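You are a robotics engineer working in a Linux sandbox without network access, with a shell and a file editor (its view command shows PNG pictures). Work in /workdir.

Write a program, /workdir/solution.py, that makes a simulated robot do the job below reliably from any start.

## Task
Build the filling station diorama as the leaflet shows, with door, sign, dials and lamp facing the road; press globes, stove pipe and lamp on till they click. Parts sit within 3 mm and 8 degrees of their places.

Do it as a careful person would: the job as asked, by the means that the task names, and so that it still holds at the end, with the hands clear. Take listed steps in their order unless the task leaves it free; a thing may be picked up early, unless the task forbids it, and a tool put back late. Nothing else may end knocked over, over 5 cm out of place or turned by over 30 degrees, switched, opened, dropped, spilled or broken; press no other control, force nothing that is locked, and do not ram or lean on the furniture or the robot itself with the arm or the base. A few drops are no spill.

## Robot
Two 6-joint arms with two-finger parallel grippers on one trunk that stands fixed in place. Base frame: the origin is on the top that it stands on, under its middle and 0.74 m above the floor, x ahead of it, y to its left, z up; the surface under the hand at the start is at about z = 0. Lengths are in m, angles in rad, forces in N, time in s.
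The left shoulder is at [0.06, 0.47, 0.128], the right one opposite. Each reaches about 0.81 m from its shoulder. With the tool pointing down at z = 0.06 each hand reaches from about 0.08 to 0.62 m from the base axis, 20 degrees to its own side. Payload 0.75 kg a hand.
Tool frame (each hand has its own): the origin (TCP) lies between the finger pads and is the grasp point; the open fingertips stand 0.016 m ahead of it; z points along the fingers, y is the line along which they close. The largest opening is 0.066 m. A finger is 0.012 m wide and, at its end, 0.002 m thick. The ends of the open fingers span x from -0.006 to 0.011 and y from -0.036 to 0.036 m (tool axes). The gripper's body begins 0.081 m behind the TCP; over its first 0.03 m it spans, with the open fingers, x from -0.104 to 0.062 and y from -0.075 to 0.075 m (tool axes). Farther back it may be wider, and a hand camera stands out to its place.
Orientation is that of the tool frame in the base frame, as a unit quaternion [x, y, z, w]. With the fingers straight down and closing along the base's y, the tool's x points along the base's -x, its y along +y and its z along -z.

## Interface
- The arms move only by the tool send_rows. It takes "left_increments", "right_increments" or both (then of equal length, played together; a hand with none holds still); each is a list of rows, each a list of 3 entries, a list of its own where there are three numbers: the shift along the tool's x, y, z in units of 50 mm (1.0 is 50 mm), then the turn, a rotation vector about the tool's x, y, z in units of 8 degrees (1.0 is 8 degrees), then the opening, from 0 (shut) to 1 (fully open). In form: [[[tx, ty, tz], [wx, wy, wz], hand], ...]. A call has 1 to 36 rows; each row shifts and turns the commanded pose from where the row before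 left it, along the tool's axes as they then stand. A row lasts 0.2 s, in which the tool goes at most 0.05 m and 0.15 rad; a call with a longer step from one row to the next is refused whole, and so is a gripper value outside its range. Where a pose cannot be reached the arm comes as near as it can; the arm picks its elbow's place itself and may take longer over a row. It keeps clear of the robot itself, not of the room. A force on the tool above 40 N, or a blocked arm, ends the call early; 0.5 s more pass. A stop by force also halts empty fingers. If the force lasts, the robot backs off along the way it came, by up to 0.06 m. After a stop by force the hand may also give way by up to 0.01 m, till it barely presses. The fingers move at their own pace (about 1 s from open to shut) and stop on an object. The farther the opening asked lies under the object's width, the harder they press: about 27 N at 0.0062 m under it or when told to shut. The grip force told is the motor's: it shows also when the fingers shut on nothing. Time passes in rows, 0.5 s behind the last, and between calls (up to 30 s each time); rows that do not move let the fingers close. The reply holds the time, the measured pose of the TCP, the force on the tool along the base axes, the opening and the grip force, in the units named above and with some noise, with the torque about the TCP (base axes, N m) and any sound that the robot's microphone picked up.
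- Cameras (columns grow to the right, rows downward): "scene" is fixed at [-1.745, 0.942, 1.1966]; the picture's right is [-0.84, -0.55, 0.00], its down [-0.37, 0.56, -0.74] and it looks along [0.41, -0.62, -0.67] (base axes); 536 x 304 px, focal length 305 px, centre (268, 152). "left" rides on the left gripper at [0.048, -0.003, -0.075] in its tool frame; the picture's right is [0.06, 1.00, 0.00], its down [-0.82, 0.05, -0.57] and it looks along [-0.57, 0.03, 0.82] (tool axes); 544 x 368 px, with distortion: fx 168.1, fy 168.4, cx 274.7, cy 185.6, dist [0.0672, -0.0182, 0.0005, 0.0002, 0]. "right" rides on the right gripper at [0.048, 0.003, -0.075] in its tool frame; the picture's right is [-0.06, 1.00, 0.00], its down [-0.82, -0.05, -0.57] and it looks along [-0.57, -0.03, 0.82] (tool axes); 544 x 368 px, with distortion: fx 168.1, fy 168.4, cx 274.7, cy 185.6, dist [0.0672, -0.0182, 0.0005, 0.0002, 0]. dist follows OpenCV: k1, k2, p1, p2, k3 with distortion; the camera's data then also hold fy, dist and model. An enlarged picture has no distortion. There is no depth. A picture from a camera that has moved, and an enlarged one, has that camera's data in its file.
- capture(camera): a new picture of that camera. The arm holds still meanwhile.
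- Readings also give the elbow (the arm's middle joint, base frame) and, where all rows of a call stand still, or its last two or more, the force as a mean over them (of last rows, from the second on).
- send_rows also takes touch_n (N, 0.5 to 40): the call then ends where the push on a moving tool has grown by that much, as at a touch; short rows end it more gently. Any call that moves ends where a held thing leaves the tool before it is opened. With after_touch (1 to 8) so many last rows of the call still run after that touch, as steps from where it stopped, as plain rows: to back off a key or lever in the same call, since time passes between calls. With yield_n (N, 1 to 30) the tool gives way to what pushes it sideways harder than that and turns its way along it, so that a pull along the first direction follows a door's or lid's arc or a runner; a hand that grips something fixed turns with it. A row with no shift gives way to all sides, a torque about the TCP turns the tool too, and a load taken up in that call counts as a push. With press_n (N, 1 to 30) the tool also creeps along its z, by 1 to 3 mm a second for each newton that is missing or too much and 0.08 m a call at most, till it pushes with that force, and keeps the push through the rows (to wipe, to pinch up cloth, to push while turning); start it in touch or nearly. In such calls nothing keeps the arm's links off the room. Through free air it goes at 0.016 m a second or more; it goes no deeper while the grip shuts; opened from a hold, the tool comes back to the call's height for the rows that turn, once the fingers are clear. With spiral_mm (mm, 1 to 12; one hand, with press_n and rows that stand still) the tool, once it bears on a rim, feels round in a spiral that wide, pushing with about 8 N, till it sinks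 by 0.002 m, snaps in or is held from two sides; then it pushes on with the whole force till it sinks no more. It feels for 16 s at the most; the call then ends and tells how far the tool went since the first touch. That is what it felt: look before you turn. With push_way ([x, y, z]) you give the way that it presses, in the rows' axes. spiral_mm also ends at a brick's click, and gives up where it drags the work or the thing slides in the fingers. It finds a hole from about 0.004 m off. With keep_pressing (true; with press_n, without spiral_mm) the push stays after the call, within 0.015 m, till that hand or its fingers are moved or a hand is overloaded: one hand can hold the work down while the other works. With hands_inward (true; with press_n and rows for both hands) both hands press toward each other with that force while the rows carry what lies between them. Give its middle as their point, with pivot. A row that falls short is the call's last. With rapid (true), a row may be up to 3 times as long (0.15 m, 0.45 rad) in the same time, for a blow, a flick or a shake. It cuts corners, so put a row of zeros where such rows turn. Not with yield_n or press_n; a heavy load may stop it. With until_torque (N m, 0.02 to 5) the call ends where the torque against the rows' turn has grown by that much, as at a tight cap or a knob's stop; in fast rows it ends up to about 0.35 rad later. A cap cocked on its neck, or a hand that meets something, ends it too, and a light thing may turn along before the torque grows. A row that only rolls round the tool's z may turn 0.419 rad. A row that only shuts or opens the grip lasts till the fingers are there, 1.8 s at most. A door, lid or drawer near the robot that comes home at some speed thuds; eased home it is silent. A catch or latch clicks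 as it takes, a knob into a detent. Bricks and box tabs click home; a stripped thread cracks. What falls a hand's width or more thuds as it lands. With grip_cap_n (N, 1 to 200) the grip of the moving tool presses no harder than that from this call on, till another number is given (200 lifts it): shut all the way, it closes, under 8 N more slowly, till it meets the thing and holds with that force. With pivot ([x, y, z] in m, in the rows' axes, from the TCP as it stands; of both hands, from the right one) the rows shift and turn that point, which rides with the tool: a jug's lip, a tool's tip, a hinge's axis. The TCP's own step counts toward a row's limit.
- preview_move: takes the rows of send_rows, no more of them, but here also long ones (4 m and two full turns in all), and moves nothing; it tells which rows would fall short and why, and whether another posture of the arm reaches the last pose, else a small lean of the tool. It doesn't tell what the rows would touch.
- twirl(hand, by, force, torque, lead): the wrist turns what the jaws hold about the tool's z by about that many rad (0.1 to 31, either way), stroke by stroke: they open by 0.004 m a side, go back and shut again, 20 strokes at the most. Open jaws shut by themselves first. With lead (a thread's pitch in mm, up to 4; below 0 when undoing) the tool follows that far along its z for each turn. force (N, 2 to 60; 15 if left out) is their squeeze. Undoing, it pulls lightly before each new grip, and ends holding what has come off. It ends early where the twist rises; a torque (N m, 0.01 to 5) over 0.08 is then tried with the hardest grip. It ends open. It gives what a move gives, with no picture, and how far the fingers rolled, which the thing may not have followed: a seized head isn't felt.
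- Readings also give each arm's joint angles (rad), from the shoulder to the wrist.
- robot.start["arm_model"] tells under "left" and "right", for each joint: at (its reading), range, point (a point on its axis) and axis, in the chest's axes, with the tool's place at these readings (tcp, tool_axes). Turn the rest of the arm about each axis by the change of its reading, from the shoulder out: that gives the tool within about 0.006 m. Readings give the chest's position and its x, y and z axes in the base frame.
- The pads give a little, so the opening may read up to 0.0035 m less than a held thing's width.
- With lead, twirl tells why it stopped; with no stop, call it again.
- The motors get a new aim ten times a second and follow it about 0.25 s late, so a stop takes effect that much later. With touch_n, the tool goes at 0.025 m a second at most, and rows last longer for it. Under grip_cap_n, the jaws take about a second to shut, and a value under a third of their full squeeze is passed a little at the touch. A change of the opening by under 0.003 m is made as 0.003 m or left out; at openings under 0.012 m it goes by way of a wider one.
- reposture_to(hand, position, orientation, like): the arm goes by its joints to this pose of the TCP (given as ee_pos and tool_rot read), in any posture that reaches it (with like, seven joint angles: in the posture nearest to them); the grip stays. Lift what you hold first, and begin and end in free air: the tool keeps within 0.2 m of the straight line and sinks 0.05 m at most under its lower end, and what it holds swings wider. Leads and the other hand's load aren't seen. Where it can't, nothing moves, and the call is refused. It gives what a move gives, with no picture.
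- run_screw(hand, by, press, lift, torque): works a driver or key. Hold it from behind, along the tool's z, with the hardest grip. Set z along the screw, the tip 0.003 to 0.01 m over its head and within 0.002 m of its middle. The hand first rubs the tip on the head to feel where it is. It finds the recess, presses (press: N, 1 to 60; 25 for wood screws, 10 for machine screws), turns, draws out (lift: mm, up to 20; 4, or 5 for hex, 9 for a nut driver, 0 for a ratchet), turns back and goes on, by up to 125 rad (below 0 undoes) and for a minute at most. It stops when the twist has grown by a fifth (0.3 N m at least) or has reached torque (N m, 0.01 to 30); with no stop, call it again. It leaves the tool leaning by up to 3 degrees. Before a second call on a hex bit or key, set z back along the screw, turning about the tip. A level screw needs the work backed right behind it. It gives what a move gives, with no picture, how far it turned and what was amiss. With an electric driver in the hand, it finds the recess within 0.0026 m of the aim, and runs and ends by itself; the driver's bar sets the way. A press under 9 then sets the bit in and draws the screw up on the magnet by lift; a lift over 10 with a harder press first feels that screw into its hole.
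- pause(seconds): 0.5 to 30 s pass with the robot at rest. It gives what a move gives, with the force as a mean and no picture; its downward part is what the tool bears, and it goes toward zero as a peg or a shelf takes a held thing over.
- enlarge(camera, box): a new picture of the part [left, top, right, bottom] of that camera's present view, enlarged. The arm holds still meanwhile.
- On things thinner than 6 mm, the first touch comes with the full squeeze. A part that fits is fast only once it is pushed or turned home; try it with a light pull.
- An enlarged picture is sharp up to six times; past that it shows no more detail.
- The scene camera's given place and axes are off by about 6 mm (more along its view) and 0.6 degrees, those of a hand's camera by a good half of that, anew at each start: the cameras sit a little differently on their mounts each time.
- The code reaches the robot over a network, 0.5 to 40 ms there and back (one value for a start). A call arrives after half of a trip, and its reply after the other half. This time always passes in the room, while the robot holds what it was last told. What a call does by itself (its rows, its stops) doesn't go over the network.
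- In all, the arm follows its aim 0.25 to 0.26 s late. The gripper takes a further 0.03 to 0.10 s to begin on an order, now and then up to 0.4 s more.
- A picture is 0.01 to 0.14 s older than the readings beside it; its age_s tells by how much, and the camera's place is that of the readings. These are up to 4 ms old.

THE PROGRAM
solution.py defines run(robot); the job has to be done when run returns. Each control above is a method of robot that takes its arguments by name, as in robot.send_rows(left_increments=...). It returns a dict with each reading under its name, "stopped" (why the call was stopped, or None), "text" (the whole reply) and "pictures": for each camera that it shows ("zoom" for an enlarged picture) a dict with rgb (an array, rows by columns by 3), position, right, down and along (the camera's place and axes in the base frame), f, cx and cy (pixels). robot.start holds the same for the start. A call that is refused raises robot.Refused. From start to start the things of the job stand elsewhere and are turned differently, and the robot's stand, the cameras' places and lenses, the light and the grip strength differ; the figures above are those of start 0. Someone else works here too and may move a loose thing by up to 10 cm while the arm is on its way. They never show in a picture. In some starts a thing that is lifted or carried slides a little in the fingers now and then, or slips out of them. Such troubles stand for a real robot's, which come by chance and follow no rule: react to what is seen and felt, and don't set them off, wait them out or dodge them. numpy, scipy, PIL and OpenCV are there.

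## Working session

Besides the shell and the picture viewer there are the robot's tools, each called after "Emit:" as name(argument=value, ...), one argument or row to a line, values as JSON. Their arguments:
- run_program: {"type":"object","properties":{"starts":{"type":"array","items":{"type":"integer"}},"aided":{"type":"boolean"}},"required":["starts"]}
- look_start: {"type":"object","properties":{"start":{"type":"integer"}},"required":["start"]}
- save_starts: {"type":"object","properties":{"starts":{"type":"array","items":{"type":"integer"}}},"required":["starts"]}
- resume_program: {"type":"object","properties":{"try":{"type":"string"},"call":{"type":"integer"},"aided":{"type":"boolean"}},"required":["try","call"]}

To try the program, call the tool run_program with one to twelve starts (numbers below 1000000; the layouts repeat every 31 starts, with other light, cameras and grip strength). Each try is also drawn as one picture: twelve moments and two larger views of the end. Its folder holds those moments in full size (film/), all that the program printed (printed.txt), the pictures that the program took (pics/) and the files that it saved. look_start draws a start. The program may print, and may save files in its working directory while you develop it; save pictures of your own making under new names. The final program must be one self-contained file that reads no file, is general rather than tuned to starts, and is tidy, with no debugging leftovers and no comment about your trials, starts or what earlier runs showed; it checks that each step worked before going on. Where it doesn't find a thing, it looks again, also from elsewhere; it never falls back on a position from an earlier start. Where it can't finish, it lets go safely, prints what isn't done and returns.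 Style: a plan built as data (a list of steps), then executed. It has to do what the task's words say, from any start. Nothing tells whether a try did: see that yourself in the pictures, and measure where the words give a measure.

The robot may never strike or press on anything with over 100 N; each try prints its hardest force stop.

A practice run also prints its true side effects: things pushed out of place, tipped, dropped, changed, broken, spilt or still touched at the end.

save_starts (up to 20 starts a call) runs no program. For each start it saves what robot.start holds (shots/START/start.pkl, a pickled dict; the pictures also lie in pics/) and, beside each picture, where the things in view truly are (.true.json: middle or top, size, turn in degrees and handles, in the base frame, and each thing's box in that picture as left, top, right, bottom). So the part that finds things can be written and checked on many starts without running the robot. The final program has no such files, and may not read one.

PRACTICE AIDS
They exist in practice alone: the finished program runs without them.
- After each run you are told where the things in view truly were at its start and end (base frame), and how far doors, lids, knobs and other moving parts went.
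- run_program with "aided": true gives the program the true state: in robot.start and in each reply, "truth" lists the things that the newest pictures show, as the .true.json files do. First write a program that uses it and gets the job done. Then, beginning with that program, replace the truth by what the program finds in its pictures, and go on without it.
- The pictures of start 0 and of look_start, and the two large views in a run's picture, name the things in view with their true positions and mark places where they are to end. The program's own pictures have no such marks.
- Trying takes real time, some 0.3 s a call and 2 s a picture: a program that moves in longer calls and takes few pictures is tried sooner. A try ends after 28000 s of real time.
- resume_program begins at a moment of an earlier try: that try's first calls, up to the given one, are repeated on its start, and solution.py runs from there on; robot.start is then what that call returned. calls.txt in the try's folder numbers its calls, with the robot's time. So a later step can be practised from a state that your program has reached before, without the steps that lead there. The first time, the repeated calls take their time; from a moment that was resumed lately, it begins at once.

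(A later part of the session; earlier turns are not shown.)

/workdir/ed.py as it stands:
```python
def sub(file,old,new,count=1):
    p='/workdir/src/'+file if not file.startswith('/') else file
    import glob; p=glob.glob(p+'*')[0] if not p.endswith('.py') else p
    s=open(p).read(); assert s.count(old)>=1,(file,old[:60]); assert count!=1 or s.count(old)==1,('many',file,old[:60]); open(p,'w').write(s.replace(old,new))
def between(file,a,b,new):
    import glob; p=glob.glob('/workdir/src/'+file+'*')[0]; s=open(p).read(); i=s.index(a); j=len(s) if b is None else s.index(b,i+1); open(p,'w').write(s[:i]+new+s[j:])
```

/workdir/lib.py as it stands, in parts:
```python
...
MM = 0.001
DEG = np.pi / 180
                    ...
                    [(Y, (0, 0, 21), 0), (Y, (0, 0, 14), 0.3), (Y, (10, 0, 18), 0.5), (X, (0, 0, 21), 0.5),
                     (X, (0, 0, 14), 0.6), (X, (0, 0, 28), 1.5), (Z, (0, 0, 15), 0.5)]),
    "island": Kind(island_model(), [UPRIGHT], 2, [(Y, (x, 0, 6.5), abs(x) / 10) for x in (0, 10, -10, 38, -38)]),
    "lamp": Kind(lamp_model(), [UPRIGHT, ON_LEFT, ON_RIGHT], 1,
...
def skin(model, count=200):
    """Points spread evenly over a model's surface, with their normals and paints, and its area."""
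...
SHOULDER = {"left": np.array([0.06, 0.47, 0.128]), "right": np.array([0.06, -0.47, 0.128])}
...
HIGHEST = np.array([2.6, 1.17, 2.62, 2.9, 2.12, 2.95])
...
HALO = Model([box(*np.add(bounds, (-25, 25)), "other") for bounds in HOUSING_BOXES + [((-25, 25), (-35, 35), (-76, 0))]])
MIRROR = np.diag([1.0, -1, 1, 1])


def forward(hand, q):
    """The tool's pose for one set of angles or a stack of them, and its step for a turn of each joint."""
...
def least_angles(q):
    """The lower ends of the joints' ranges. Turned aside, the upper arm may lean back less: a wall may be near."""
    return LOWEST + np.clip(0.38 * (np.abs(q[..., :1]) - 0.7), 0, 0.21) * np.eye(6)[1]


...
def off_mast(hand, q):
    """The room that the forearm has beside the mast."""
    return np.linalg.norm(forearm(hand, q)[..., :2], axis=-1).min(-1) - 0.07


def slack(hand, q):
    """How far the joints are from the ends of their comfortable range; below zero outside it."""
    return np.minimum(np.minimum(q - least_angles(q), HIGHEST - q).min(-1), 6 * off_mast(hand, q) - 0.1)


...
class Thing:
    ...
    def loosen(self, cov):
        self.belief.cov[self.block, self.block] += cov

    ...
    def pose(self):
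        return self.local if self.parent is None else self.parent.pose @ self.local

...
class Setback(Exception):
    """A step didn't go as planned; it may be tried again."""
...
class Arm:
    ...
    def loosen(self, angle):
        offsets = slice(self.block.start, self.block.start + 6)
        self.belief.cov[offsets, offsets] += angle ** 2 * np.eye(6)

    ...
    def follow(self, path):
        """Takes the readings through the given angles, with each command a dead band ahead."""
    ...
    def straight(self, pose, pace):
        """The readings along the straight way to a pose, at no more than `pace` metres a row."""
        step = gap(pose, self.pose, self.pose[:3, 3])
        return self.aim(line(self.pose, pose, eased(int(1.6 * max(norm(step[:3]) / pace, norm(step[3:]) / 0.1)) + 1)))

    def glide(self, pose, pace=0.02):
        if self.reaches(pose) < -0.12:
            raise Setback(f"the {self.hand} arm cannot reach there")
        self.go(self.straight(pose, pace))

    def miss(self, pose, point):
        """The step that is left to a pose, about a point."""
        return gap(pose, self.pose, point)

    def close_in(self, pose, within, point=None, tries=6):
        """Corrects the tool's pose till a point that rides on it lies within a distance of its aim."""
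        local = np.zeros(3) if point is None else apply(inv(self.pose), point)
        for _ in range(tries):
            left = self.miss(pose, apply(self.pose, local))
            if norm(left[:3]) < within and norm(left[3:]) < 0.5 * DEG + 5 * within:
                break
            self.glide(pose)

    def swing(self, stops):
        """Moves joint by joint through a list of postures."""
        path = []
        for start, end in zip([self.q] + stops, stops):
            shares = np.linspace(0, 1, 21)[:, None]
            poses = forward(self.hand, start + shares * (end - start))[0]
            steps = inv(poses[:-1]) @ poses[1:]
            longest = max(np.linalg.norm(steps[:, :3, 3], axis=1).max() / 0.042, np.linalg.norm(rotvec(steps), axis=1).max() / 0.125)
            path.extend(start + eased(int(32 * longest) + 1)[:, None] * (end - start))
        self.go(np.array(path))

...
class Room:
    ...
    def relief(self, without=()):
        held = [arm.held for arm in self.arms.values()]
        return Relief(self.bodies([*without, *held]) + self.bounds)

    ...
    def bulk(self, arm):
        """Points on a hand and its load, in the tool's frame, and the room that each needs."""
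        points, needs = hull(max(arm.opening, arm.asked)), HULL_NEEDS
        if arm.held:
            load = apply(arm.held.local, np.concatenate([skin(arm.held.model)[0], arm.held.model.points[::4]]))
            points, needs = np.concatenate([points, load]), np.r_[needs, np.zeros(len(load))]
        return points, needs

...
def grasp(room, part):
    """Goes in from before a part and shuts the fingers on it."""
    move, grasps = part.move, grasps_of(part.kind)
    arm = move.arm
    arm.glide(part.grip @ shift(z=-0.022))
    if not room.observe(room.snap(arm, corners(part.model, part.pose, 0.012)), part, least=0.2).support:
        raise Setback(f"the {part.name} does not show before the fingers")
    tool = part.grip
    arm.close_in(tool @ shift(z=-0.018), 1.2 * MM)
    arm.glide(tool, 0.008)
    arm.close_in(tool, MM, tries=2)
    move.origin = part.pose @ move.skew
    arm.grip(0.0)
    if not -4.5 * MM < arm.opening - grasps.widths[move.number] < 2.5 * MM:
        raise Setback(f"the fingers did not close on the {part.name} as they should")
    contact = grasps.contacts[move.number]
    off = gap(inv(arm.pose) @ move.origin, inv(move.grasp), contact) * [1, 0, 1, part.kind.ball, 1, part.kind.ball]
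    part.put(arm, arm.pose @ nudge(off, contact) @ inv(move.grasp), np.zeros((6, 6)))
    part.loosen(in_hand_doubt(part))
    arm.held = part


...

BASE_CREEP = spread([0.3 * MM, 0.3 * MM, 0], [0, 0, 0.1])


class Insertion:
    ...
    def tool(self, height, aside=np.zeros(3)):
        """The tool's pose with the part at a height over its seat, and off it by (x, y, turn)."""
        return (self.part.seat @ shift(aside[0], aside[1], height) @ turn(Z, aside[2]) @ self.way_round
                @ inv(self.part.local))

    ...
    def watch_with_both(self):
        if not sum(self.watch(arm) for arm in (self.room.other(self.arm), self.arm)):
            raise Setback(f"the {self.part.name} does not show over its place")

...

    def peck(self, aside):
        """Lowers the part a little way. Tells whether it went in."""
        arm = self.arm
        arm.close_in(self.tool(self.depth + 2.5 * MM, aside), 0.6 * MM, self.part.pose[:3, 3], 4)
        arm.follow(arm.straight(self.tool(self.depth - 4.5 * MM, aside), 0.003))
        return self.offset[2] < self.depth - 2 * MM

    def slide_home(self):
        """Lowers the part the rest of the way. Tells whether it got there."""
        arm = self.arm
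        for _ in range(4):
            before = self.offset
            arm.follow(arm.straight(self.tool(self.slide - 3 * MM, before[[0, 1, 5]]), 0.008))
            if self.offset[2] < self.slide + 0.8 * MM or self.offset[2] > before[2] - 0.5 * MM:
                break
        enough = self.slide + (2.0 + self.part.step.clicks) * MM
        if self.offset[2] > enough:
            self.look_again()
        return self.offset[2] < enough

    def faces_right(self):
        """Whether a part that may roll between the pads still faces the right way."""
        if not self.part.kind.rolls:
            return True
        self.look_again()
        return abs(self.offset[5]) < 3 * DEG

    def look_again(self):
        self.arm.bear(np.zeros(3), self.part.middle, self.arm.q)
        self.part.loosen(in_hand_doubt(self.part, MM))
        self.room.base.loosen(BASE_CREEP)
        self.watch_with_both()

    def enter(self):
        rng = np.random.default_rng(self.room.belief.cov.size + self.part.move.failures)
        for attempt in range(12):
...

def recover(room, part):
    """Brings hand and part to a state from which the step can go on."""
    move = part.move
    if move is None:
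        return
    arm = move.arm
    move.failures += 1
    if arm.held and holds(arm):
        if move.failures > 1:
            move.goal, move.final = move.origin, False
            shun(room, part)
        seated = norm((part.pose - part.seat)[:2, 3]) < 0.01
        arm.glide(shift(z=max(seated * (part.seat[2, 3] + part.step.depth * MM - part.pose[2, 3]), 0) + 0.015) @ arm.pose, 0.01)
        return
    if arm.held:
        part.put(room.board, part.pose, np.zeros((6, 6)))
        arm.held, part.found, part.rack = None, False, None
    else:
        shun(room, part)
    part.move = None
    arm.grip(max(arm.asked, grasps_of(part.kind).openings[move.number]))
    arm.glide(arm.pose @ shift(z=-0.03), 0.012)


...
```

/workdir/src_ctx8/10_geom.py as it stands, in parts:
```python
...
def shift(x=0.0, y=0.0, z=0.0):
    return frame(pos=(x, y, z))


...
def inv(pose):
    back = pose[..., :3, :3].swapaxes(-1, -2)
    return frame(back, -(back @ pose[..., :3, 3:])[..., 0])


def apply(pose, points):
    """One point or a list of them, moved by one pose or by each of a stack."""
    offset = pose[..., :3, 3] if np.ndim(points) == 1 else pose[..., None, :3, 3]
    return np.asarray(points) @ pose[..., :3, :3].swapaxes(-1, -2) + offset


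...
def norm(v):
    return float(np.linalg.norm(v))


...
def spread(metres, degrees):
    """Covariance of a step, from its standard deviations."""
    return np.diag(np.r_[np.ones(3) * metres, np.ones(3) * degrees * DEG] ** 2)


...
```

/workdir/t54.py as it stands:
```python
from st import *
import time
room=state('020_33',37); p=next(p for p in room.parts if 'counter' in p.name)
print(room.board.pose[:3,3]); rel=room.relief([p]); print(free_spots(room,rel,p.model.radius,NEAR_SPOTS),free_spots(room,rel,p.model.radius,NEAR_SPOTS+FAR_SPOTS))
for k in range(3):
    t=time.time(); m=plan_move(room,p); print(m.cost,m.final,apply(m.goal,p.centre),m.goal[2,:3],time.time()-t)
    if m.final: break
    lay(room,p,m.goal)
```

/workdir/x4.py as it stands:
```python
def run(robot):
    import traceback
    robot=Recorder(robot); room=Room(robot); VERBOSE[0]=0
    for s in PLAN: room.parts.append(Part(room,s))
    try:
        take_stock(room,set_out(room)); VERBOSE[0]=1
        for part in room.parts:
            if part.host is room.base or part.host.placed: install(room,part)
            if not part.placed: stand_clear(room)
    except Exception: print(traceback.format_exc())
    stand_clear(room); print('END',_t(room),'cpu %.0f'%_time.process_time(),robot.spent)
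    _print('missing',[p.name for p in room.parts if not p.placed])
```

```bash
cd /workdir && cat > e4.py <<'E'
from ed import *
sub('40','''MIRROR = np.diag([1.0, -1, 1, 1])
''','''RIM = np.array([(x, side * y, z) for side in (-1, 1) for x, y, z in (
    (4, 38, 22), (-22, 66, -45), (22, 66, -45), (-30, 72, -76), (30, 72, -76), (62, 15, -68), (-96, 20, -92))]) * MM
MIRROR = np.diag([1.0, -1, 1, 1])
''')
sub('40','''def slack(hand, q):
    """How far the joints are from the ends of their comfortable range; below zero outside it."""
    return np.minimum(np.minimum(q - least_angles(q), HIGHEST - q).min(-1), 6 * off_mast(hand, q) - 0.1)
''','''def off_plinth(hand, q):
    """The room that the gripper has by its arm's plinth; the robot keeps clear as if the fingers were wide open."""
    points = apply(forward(hand, q)[0], RIM) - SHOULDER[hand] * [1, 1, 0]
    return np.maximum(np.linalg.norm(points[..., :2], axis=-1) - 0.112, points[..., 2] - 0.112).min(-1)


def slack(hand, q):
    """How far the joints are from the ends of their comfortable range; below zero outside it."""
    by_range = np.minimum(q - least_angles(q), HIGHEST - q).min(-1)
    return np.min([by_range, 6 * off_mast(hand, q) - 0.1, 15 * off_plinth(hand, q)], 0)
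''')
sub('25','''(X, (0, 0, 28), 1.5), (Z, (0, 0, 15), 0.5)]),''','''(X, (0, 0, 28), 1.5), (Z, (0, 0, 15), 0.5)]
                    + [(Z, (x, y, 15), 4) for x, y in product((-13, 13), (-6, 0, 6))]),''')
between('50','    def close_in(','    def swing(','''    def close_in(self, pose, within, point=None, tries=6):
        """Corrects the tool's pose till a point that rides on it lies within a distance of its aim, or is held up."""
        local, before = np.zeros(3) if point is None else apply(inv(self.pose), point), np.full(6, np.inf)
        for _ in range(tries):
            left = self.miss(pose, apply(self.pose, local))
            if norm(left[:3]) < within and norm(left[3:]) < 0.5 * DEG + 5 * within:
                break
            if norm(left[:3]) > 3.5 * MM and norm((left - before)[:3]) < 0.5 * MM:
                raise Setback(f"the {self.hand} hand is held up")
            before = left
            self.glide(pose)

''')
sub('70','''    arm.close_in(tool, MM, tries=2)
''','''    arm.close_in(tool, MM, tries=2)
    if norm((arm.pose - tool)[:3, 3]) > 4.5 * MM:
        raise Setback(f"the fingers do not get round the {part.name}")
''')
between('75','    def peck(','    def faces_right(','''    def peck(self, aside):
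        """Lowers the part a little way. Tells whether it went in; one that has far to go is looked at first."""
        arm = self.arm
        arm.close_in(self.tool(self.depth + 2.5 * MM, aside), 0.6 * MM, self.part.pose[:3, 3], 4)
        arm.follow(arm.straight(self.tool(self.depth - 4.5 * MM, aside), 0.003))
        if self.depth > LONG_SLIDE and self.offset[2] < self.depth - 2 * MM:
            self.look_again()
        offset = self.offset
        return offset[2] < self.depth - 2 * MM and norm(offset[:2]) < 2.4 * MM and norm(offset[3:5]) < (2.5 + 4 * self.part.step.clicks) * DEG

    def slide_home(self):
        """Lowers the part the rest of the way, while it runs freely. Tells whether it got there."""
        arm = self.arm
        for stretch in (0.012, 0.025, 0.05, 0.05, 0.05):
            before = self.offset
            arm.follow(arm.straight(self.tool(max(before[2] - stretch, self.slide - 3 * MM), before[[0, 1, 5]]), 0.008))
            after = self.offset
            if after[2] < self.slide + 0.8 * MM or after[2] > before[2] - 0.5 * MM or norm(after[:2]) > 3.5 * MM:
                break
        enough = self.slide + (2.0 + self.part.step.clicks) * MM
        if self.offset[2] > enough:
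            self.look_again()
        return self.offset[2] < enough

''')
sub('75','''        self.room.base.loosen(BASE_CREEP)
        self.watch_with_both()
''','''        self.room.base.loosen(BASE_CREEP)
        self.watch_with_both()
        if norm(self.offset[3:5]) > 12 * DEG:
            raise Setback(f"the {self.part.name} has caught on its seat")
''')
sub('75','''BASE_CREEP = spread([0.3 * MM, 0.3 * MM, 0], [0, 0, 0.1])
''','''BASE_CREEP = spread([0.3 * MM, 0.3 * MM, 0], [0, 0, 0.1])
LONG_SLIDE = 0.02
''')
between('80','        seated = norm(','        return\n    if arm.held:','''        lift_free(room, part)
''')
sub('80','''def recover(''','''def lift_free(room, part):
    """Lifts a held part straight up till there is room all round it."""
    arm, lifts = part.move.arm, np.arange(0.015, 0.11, 0.005)
    spare = room.relief().room(apply(part.pose, skin(part.model)[0]) + lifts[:, None, None] * Z).min(1)
    arm.glide(shift(z=lifts[np.argmax(spare >= 7 * MM)]) @ arm.pose, 0.01)


def recover(''')
E
python e4.py && python build.py debug.py x4.py && grep -n "def apply" -A5 src/10_geom.py; sed -i 's/for k in range(3):/for k in range(4):/; s/^print(room.board.*//' t54.py && sed -i "s/t=time.time(); m=plan_move(room,p); print(/t=time.time(); m=plan_move(room,p); g=grasps_of(p.kind); print(apply(m.grasp,g.contacts[m.number]).round(3),(p.pose@m.grasp)[:3,2].round(2),m.arm.reaches(p.pose@m.grasp).round(2),/" t54.py && timeout 580 python -u t54.py
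```

```text
2685 lines
31:def apply(pose, points):
32-    """One point or a list of them, moved by one pose or by each of a stack."""
33-    offset = pose[..., :3, 3] if np.ndim(points) == 1 else pose[..., None, :3, 3]
34-    return np.asarray(points) @ pose[..., :3, :3].swapaxes(-1, -2) + offset
35-
36-Traceback (most recent call last):
  File "/workdir/t54.py", line 6, in <module>
    t=time.time(); m=plan_move(room,p); g=grasps_of(p.kind); print(apply(m.grasp,g.contacts[m.number]).round(3),(p.pose@m.grasp)[:3,2].round(2),m.arm.reaches(p.pose@m.grasp).round(2),m.cost,m.final,apply(m.goal,p.centre),m.goal[2,:3],time.time()-t)
                     ~~~~~~~~~^^^^^^^^
  File "/workdir/lib.py", line 2104, in plan_move
    first = costs_at(part.pose @ skew, part.rise) + part.mishaps
            ~~~~~~~~^^^^^^^^^^^^^^^^^^^^^^^^^^^^^
  File "/workdir/lib.py", line 2100, in costs_at
    return np.array([grasp_costs(arm, kind, pose, relief, rise, seated) for arm in arms])
                     ~~~~~~~~~~~^^^^^^^^^^^^^^^^^^^^^^^^^^^^^^^^^^^^^^^
  File "/workdir/lib.py", line 2037, in grasp_costs
    spare = np.minimum(arm.reaches(tools), arm.reaches(np.array([raised, tools @ shift(z=-0.04)])).min(0) + 0.05)
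                                           ~~~~~~~~~~~^^^^^^^^^^^^^^^^^^^^^^^^^^^^^^^^^^^^^^^^^^^^
  File "/workdir/lib.py", line 1438, in reaches
    return slack(self.hand, joints(self.hand, inv(self.mount) @ poses) - self.errors[0])
  File "/workdir/lib.py", line 1238, in slack
    return np.min([by_range, 6 * off_mast(hand, q) - 0.1, 15 * off_plinth(hand, q)], 0)
                                                               ~~~~~~~~~~^^^^^^^^^
  File "/workdir/lib.py", line 1231, in off_plinth
    points = apply(forward(hand, q)[0], RIM) - SHOULDER[hand] * [1, 1, 0]
                   ~~~~~~~^^^^^^^^^
  File "/workdir/lib.py", line 1174, in forward
    rot = rot @ Rotation.from_rotvec(q[..., k, None] * axis).as_matrix()
                ~~~~~~~~~~~~~~~~~~~~^^^^^^^^^^^^^^^^^^^^^^^^
  File "scipy/spatial/transform/_rotation.pyx", line 1280, in scipy.spatial.transform._rotation.Rotation.from_rotvec
ValueError: Expected `rot_vec` to have shape (3,) or (N, 3), got (2, 2964, 3)
```

```bash
cd /workdir && ls && wc -l src/*.py && cat src/40_kin.py
```

```text
an1.py
build.py
crop.py
debug.py
dev.py
e1.py
e2.py
e3.py
e4.py
ed.py
exlib.py
fake.py
fitdims.py
jl.py
kin_test.py
lg.py
lib.py
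mont.py
pal.py
pics
plot.py
rp.py
runs
rv.py
rv2.py
shots
show.py
sm.sh
solution.py
src
src_ctx3
src_ctx4
src_ctx5
src_ctx6
src_ctx7
src_ctx8
st.py
start0
t1.py
t10.py
t11.py
t12.py
t13.py
t14.py
t15.py
t16.py
t2.py
t20.py
t21.py
t22.py
t23.py
t24.py
t25.py
t26.py
t27.py
t28.py
t29.py
t3.py
t30.py
t30b.py
t31.py
t32.py
t33.py
t34.py
t35.py
t36.py
t37.py
t38.py
t39.py
t4.py
t40.py
t41.py
t42.py
t43.py
t44.py
t45.py
t46.py
t47.py
t48.py
t49.py
t5.py
t50.py
t51.py
t52.py
t53.py
t54.py
t55.py
t56.py
t57.py
t58.py
t6.py
t7.py
t8.py
t9.py
tab.py
v
x1.py
x2.py
x3.py
x4.py
x5.py
    23 src/00_head.py
    58 src/05_paints.py
   213 src/10_geom.py
   185 src/20_models.py
    80 src/25_kit.py
   225 src/30_vision.py
   364 src/35_detect.py
   129 src/40_kin.py
    76 src/45_belief.py
   177 src/50_arm.py
   257 src/55_room.py
    47 src/58_parts.py
   149 src/60_survey.py
   146 src/65_grasp.py
   173 src/70_handle.py
   149 src/75_insert.py
    63 src/80_job.py
    39 src/90_plan.py
  2553 total

# ---------------------------------------------------------------- the arms' build
# Six angles: waist, shoulder, elbow, forearm roll, wrist pitch, wrist roll.

SHOULDER = {"left": np.array([0.06, 0.47, 0.128]), "right": np.array([0.06, -0.47, 0.128])}
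JOINT_AXES = np.array([Z, Y, Y, Z, Y, Z])
LINKS = np.array([[0, 0, 0], [0.05955, 0, 0.3], [0, 0, 0.3], [0, 0, 0], [0, 0, 0], [0, 0, 0.2]])
LOWEST = np.array([-2.6, -0.6, 0.45, -2.9, 0.3, -2.95])
HIGHEST = np.array([2.6, 1.17, 2.62, 2.9, 2.12, 2.95])
STIFFNESS = np.array([70, 255, 250, 55, 105, 11])
WIDEST, FINGER_TIP, FINGER_MIDDLE, FINGER_LEAN = 0.066, 0.016, 0.0039, 0.11
FINGER_BASE = ((-28, 28), (6, 34), (-76, -45))
HOUSING_BOXES = [((-30, 32), (-78, 78), (-108, -76)), ((25, 62), (-19, 19), (-90, -68)),
                 ((-104, -28), (-24, 24), (-135, -92)), ((-30, 30), (-30, 30), (-230, -135))]
FINGER, HOUSING = finger_model(), Model([box(*bounds, "other") for bounds in HOUSING_BOXES])
HALO = Model([box(*np.add(bounds, (-25, 25)), "other") for bounds in HOUSING_BOXES + [((-25, 25), (-35, 35), (-76, 0))]])
RIM = np.array([(x, side * y, z) for side in (-1, 1) for x, y, z in (
    (4, 38, 22), (-22, 66, -45), (22, 66, -45), (-30, 72, -76), (30, 72, -76), (62, 15, -68), (-96, 20, -92))]) * MM
MIRROR = np.diag([1.0, -1, 1, 1])


def forward(hand, q):
    """The tool's pose for one set of angles or a stack of them, and its step for a turn of each joint."""
    rot, pos, points, axes = np.eye(3), SHOULDER[hand] + 0 * q[..., :3], [], []
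    for k, (axis, link) in enumerate(zip(JOINT_AXES, LINKS)):
        rot = rot @ Rotation.from_rotvec(q[..., k, None] * axis).as_matrix()
        points.append(pos)
        axes.append(rot @ axis)
        pos = pos + rot @ link
    jac = np.stack([np.concatenate([np.cross(a, pos - p), a], -1) for a, p in zip(axes, points)], -1)
    return frame(rot, pos), jac


def joints(hand, poses):
    """Joint angles for one pose or a stack of them; out of reach, the elbow angle is too small."""
    rot = poses[..., :3, :3]
    x, y, z = np.moveaxis(poses[..., :3, 3] - LINKS[5, 2] * rot[..., 2] - SHOULDER[hand], -1, 0)
    waist, out = np.arctan2(y, x), np.hypot(x, y)
    upper, lower, crook = norm(LINKS[1]), LINKS[2, 2], np.arctan2(LINKS[1, 0], LINKS[1, 2])
    bend = np.arccos(np.clip((out ** 2 + z ** 2 - upper ** 2 - lower ** 2) / (2 * upper * lower), -1, 1))
    shoulder = np.arctan2(out, z) - np.arctan2(lower * np.sin(bend), upper + lower * np.cos(bend)) - crook
    cw, sw, cp, sp = np.cos(waist), np.sin(waist), np.cos(shoulder + bend + crook), np.sin(shoulder + bend + crook)
    forearm = np.stack([np.stack([cw * cp, sw * cp, -sp], -1), np.stack([-sw, cw, 0 * sp], -1),
                        np.stack([cw * sp, sw * sp, cp], -1)], -2)
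    m = forearm @ rot
    return np.stack([waist, shoulder, bend + crook, np.arctan2(m[..., 1, 2], m[..., 0, 2]),
                     np.arccos(np.clip(m[..., 2, 2], -1, 1)), np.arctan2(m[..., 2, 1], -m[..., 2, 0])], -1)


def dead_band(q):
    """The middle and half the width of the range in which a command may lead a joint that stands still."""
    lever = forward(HANDS[0], q)[1][..., 2, :]
    upper = LINKS[1, 2] * np.sin(q[..., 1]) + LINKS[1, 0] * np.cos(q[..., 1])
    fore = LINKS[2, 2] * np.sin(q[..., 1] + q[..., 2])
    hand = -lever[..., 1] - upper - fore
    sag, half = 0.04 * lever, np.array([1.9, 3.7, 6.5, 2.6, 2.7, 1.8]) / 1000 + 0 * q
    sag[..., 1], sag[..., 2] = -0.0535 * (upper + 0.6 * fore + 0.15 * hand), -0.042 * (0.6 * fore + 0.3 * hand)
    half[..., 1] += 0.53 * np.abs(sag[..., 1])
    return sag, half


def least_angles(q):
    """The lower ends of the joints' ranges. Turned aside, the upper arm may lean back less: a wall may be near."""
    return LOWEST + np.clip(0.38 * (np.abs(q[..., :1]) - 0.7), 0, 0.21) * np.eye(6)[1]


def forearm(hand, q):
    """Points along the forearm, from the elbow to the wrist."""
    waist, lift, bend = (q[..., k, None] for k in range(3))
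    length = np.linspace(0, LINKS[2, 2], 9)
    out = LINKS[1, 2] * np.sin(lift) + LINKS[1, 0] * np.cos(lift) + length * np.sin(lift + bend)
    up = LINKS[1, 2] * np.cos(lift) - LINKS[1, 0] * np.sin(lift) + length * np.cos(lift + bend)
    return SHOULDER[hand] + np.stack([out * np.cos(waist), out * np.sin(waist), up], -1)


def off_mast(hand, q):
    """The room that the forearm has beside the mast."""
    return np.linalg.norm(forearm(hand, q)[..., :2], axis=-1).min(-1) - 0.07


def off_plinth(hand, q):
    """The room that the gripper has by its arm's plinth; the robot keeps clear as if the fingers were wide open."""
    points = apply(forward(hand, q)[0], RIM) - SHOULDER[hand] * [1, 1, 0]
    return np.maximum(np.linalg.norm(points[..., :2], axis=-1) - 0.112, points[..., 2] - 0.112).min(-1)


def slack(hand, q):
    """How far the joints are from the ends of their comfortable range; below zero outside it."""
    by_range = np.minimum(q - least_angles(q), HIGHEST - q).min(-1)
    return np.min([by_range, 6 * off_mast(hand, q) - 0.1, 15 * off_plinth(hand, q)], 0)


def fingers(tool, opening):
    return [Body(FINGER, tool @ side @ shift(y=opening / 2)) for side in (np.eye(4), MIRROR)]


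def gripper(tool, opening):
    return fingers(tool, opening) + [Body(HOUSING, tool)]


def shell(x, y, z, spacing=21):
    """Points on the faces of a box (mm)."""
    spans = [np.linspace(a, b, int(np.ceil((b - a) / spacing)) + 1) for a, b in (x, y, z)]
    return np.array([p for p in product(*spans) if p[0] in x or p[1] in y or p[2] in z]) * MM


def finger_span(back):
    """Where a finger begins and ends along the tool's x, at a distance behind its tip."""
    return -1.6 * MM - 0.39 * back, 9.4 * MM + 0.19 * back


def shut_hull():
    """Points on the shut gripper: where each lies, the room it needs, and how it moves as the fingers open."""
    rows = [(*point, 7 * MM, 0) for bounds in HOUSING_BOXES for point in shell(*bounds)]
    rows += [(x, side * y, z, 4 * MM, side / 2) for x, y, z in shell(*FINGER_BASE, 16) for side in (-1, 1)]
    for back, side in product(np.array([0, 3, 6, 10, 14, 19, 25, 32, 40, 50, 60]) * MM, (-1, 1)):
        inner, outer = FINGER_LEAN * back, min(2 * MM + 0.47 * back, 9 * MM + 0.3 * back)
        rows += [(x, side * y, FINGER_TIP - back, 0.08 * max(back - 10 * MM, 0), side / 2)
                 for x in np.linspace(*finger_span(back), 4) for y in (inner, outer)]
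    rows = np.array(rows)
    return rows[:, :3], rows[:, 3], rows[:, 4:] * Y


HULL, HULL_NEEDS, HULL_OPENS = shut_hull()


def hull(opening):
    """Points on the gripper, for one opening or for each of a list."""
    return HULL + np.asarray(opening)[..., None, None] * HULL_OPENS
```

```bash
cd /workdir && cat e4.py && cat t54.py
```

```text
from ed import *
sub('40','''MIRROR = np.diag([1.0, -1, 1, 1])
''','''RIM = np.array([(x, side * y, z) for side in (-1, 1) for x, y, z in (
    (4, 38, 22), (-22, 66, -45), (22, 66, -45), (-30, 72, -76), (30, 72, -76), (62, 15, -68), (-96, 20, -92))]) * MM
MIRROR = np.diag([1.0, -1, 1, 1])
''')
sub('40','''def slack(hand, q):
    """How far the joints are from the ends of their comfortable range; below zero outside it."""
    return np.minimum(np.minimum(q - least_angles(q), HIGHEST - q).min(-1), 6 * off_mast(hand, q) - 0.1)
''','''def off_plinth(hand, q):
    """The room that the gripper has by its arm's plinth; the robot keeps clear as if the fingers were wide open."""
    points = apply(forward(hand, q)[0], RIM) - SHOULDER[hand] * [1, 1, 0]
    return np.maximum(np.linalg.norm(points[..., :2], axis=-1) - 0.112, points[..., 2] - 0.112).min(-1)


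def slack(hand, q):
    """How far the joints are from the ends of their comfortable range; below zero outside it."""
    by_range = np.minimum(q - least_angles(q), HIGHEST - q).min(-1)
    return np.min([by_range, 6 * off_mast(hand, q) - 0.1, 15 * off_plinth(hand, q)], 0)
''')
sub('25','''(X, (0, 0, 28), 1.5), (Z, (0, 0, 15), 0.5)]),''','''(X, (0, 0, 28), 1.5), (Z, (0, 0, 15), 0.5)]
                    + [(Z, (x, y, 15), 4) for x, y in product((-13, 13), (-6, 0, 6))]),''')
between('50','    def close_in(','    def swing(','''    def close_in(self, pose, within, point=None, tries=6):
        """Corrects the tool's pose till a point that rides on it lies within a distance of its aim, or is held up."""
        local, before = np.zeros(3) if point is None else apply(inv(self.pose), point), np.full(6, np.inf)
        for _ in range(tries):
            left = self.miss(pose, apply(self.pose, local))
            if norm(left[:3]) < within and norm(left[3:]) < 0.5 * DEG + 5 * within:
                break
            if norm(left[:3]) > 3.5 * MM and norm((left - before)[:3]) < 0.5 * MM:
                raise Setback(f"the {self.hand} hand is held up")
            before = left
            self.glide(pose)

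''')
sub('70','''    arm.close_in(tool, MM, tries=2)
''','''    arm.close_in(tool, MM, tries=2)
    if norm((arm.pose - tool)[:3, 3]) > 4.5 * MM:
        raise Setback(f"the fingers do not get round the {part.name}")
''')
between('75','    def peck(','    def faces_right(','''    def peck(self, aside):
        """Lowers the part a little way. Tells whether it went in; one that has far to go is looked at first."""
        arm = self.arm
        arm.close_in(self.tool(self.depth + 2.5 * MM, aside), 0.6 * MM, self.part.pose[:3, 3], 4)
        arm.follow(arm.straight(self.tool(self.depth - 4.5 * MM, aside), 0.003))
        if self.depth > LONG_SLIDE and self.offset[2] < self.depth - 2 * MM:
            self.look_again()
        offset = self.offset
        return offset[2] < self.depth - 2 * MM and norm(offset[:2]) < 2.4 * MM and norm(offset[3:5]) < (2.5 + 4 * self.part.step.clicks) * DEG

    def slide_home(self):
        """Lowers the part the rest of the way, while it runs freely. Tells whether it got there."""
        arm = self.arm
        for stretch in (0.012, 0.025, 0.05, 0.05, 0.05):
            before = self.offset
            arm.follow(arm.straight(self.tool(max(before[2] - stretch, self.slide - 3 * MM), before[[0, 1, 5]]), 0.008))
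            after = self.offset
            if after[2] < self.slide + 0.8 * MM or after[2] > before[2] - 0.5 * MM or norm(after[:2]) > 3.5 * MM:
                break
        enough = self.slide + (2.0 + self.part.step.clicks) * MM
        if self.offset[2] > enough:
            self.look_again()
        return self.offset[2] < enough

''')
sub('75','''        self.room.base.loosen(BASE_CREEP)
        self.watch_with_both()
''','''        self.room.base.loosen(BASE_CREEP)
        self.watch_with_both()
        if norm(self.offset[3:5]) > 12 * DEG:
            raise Setback(f"the {self.part.name} has caught on its seat")
''')
sub('75','''BASE_CREEP = spread([0.3 * MM, 0.3 * MM, 0], [0, 0, 0.1])
''','''BASE_CREEP = spread([0.3 * MM, 0.3 * MM, 0], [0, 0, 0.1])
LONG_SLIDE = 0.02
''')
between('80','        seated = norm(','        return\n    if arm.held:','''        lift_free(room, part)
''')
sub('80','''def recover(''','''def lift_free(room, part):
    """Lifts a held part straight up till there is room all round it."""
    arm, lifts = part.move.arm, np.arange(0.015, 0.11, 0.005)
    spare = room.relief().room(apply(part.pose, skin(part.model)[0]) + lifts[:, None, None] * Z).min(1)
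    arm.glide(shift(z=lifts[np.argmax(spare >= 7 * MM)]) @ arm.pose, 0.01)


def recover(''')
from st import *
import time
room=state('020_33',37); p=next(p for p in room.parts if 'counter' in p.name)

for k in range(4):
    t=time.time(); m=plan_move(room,p); g=grasps_of(p.kind); print(apply(m.grasp,g.contacts[m.number]).round(3),(p.pose@m.grasp)[:3,2].round(2),m.arm.reaches(p.pose@m.grasp).round(2),m.cost,m.final,apply(m.goal,p.centre),m.goal[2,:3],time.time()-t)
    if m.final: break
    lay(room,p,m.goal)
```

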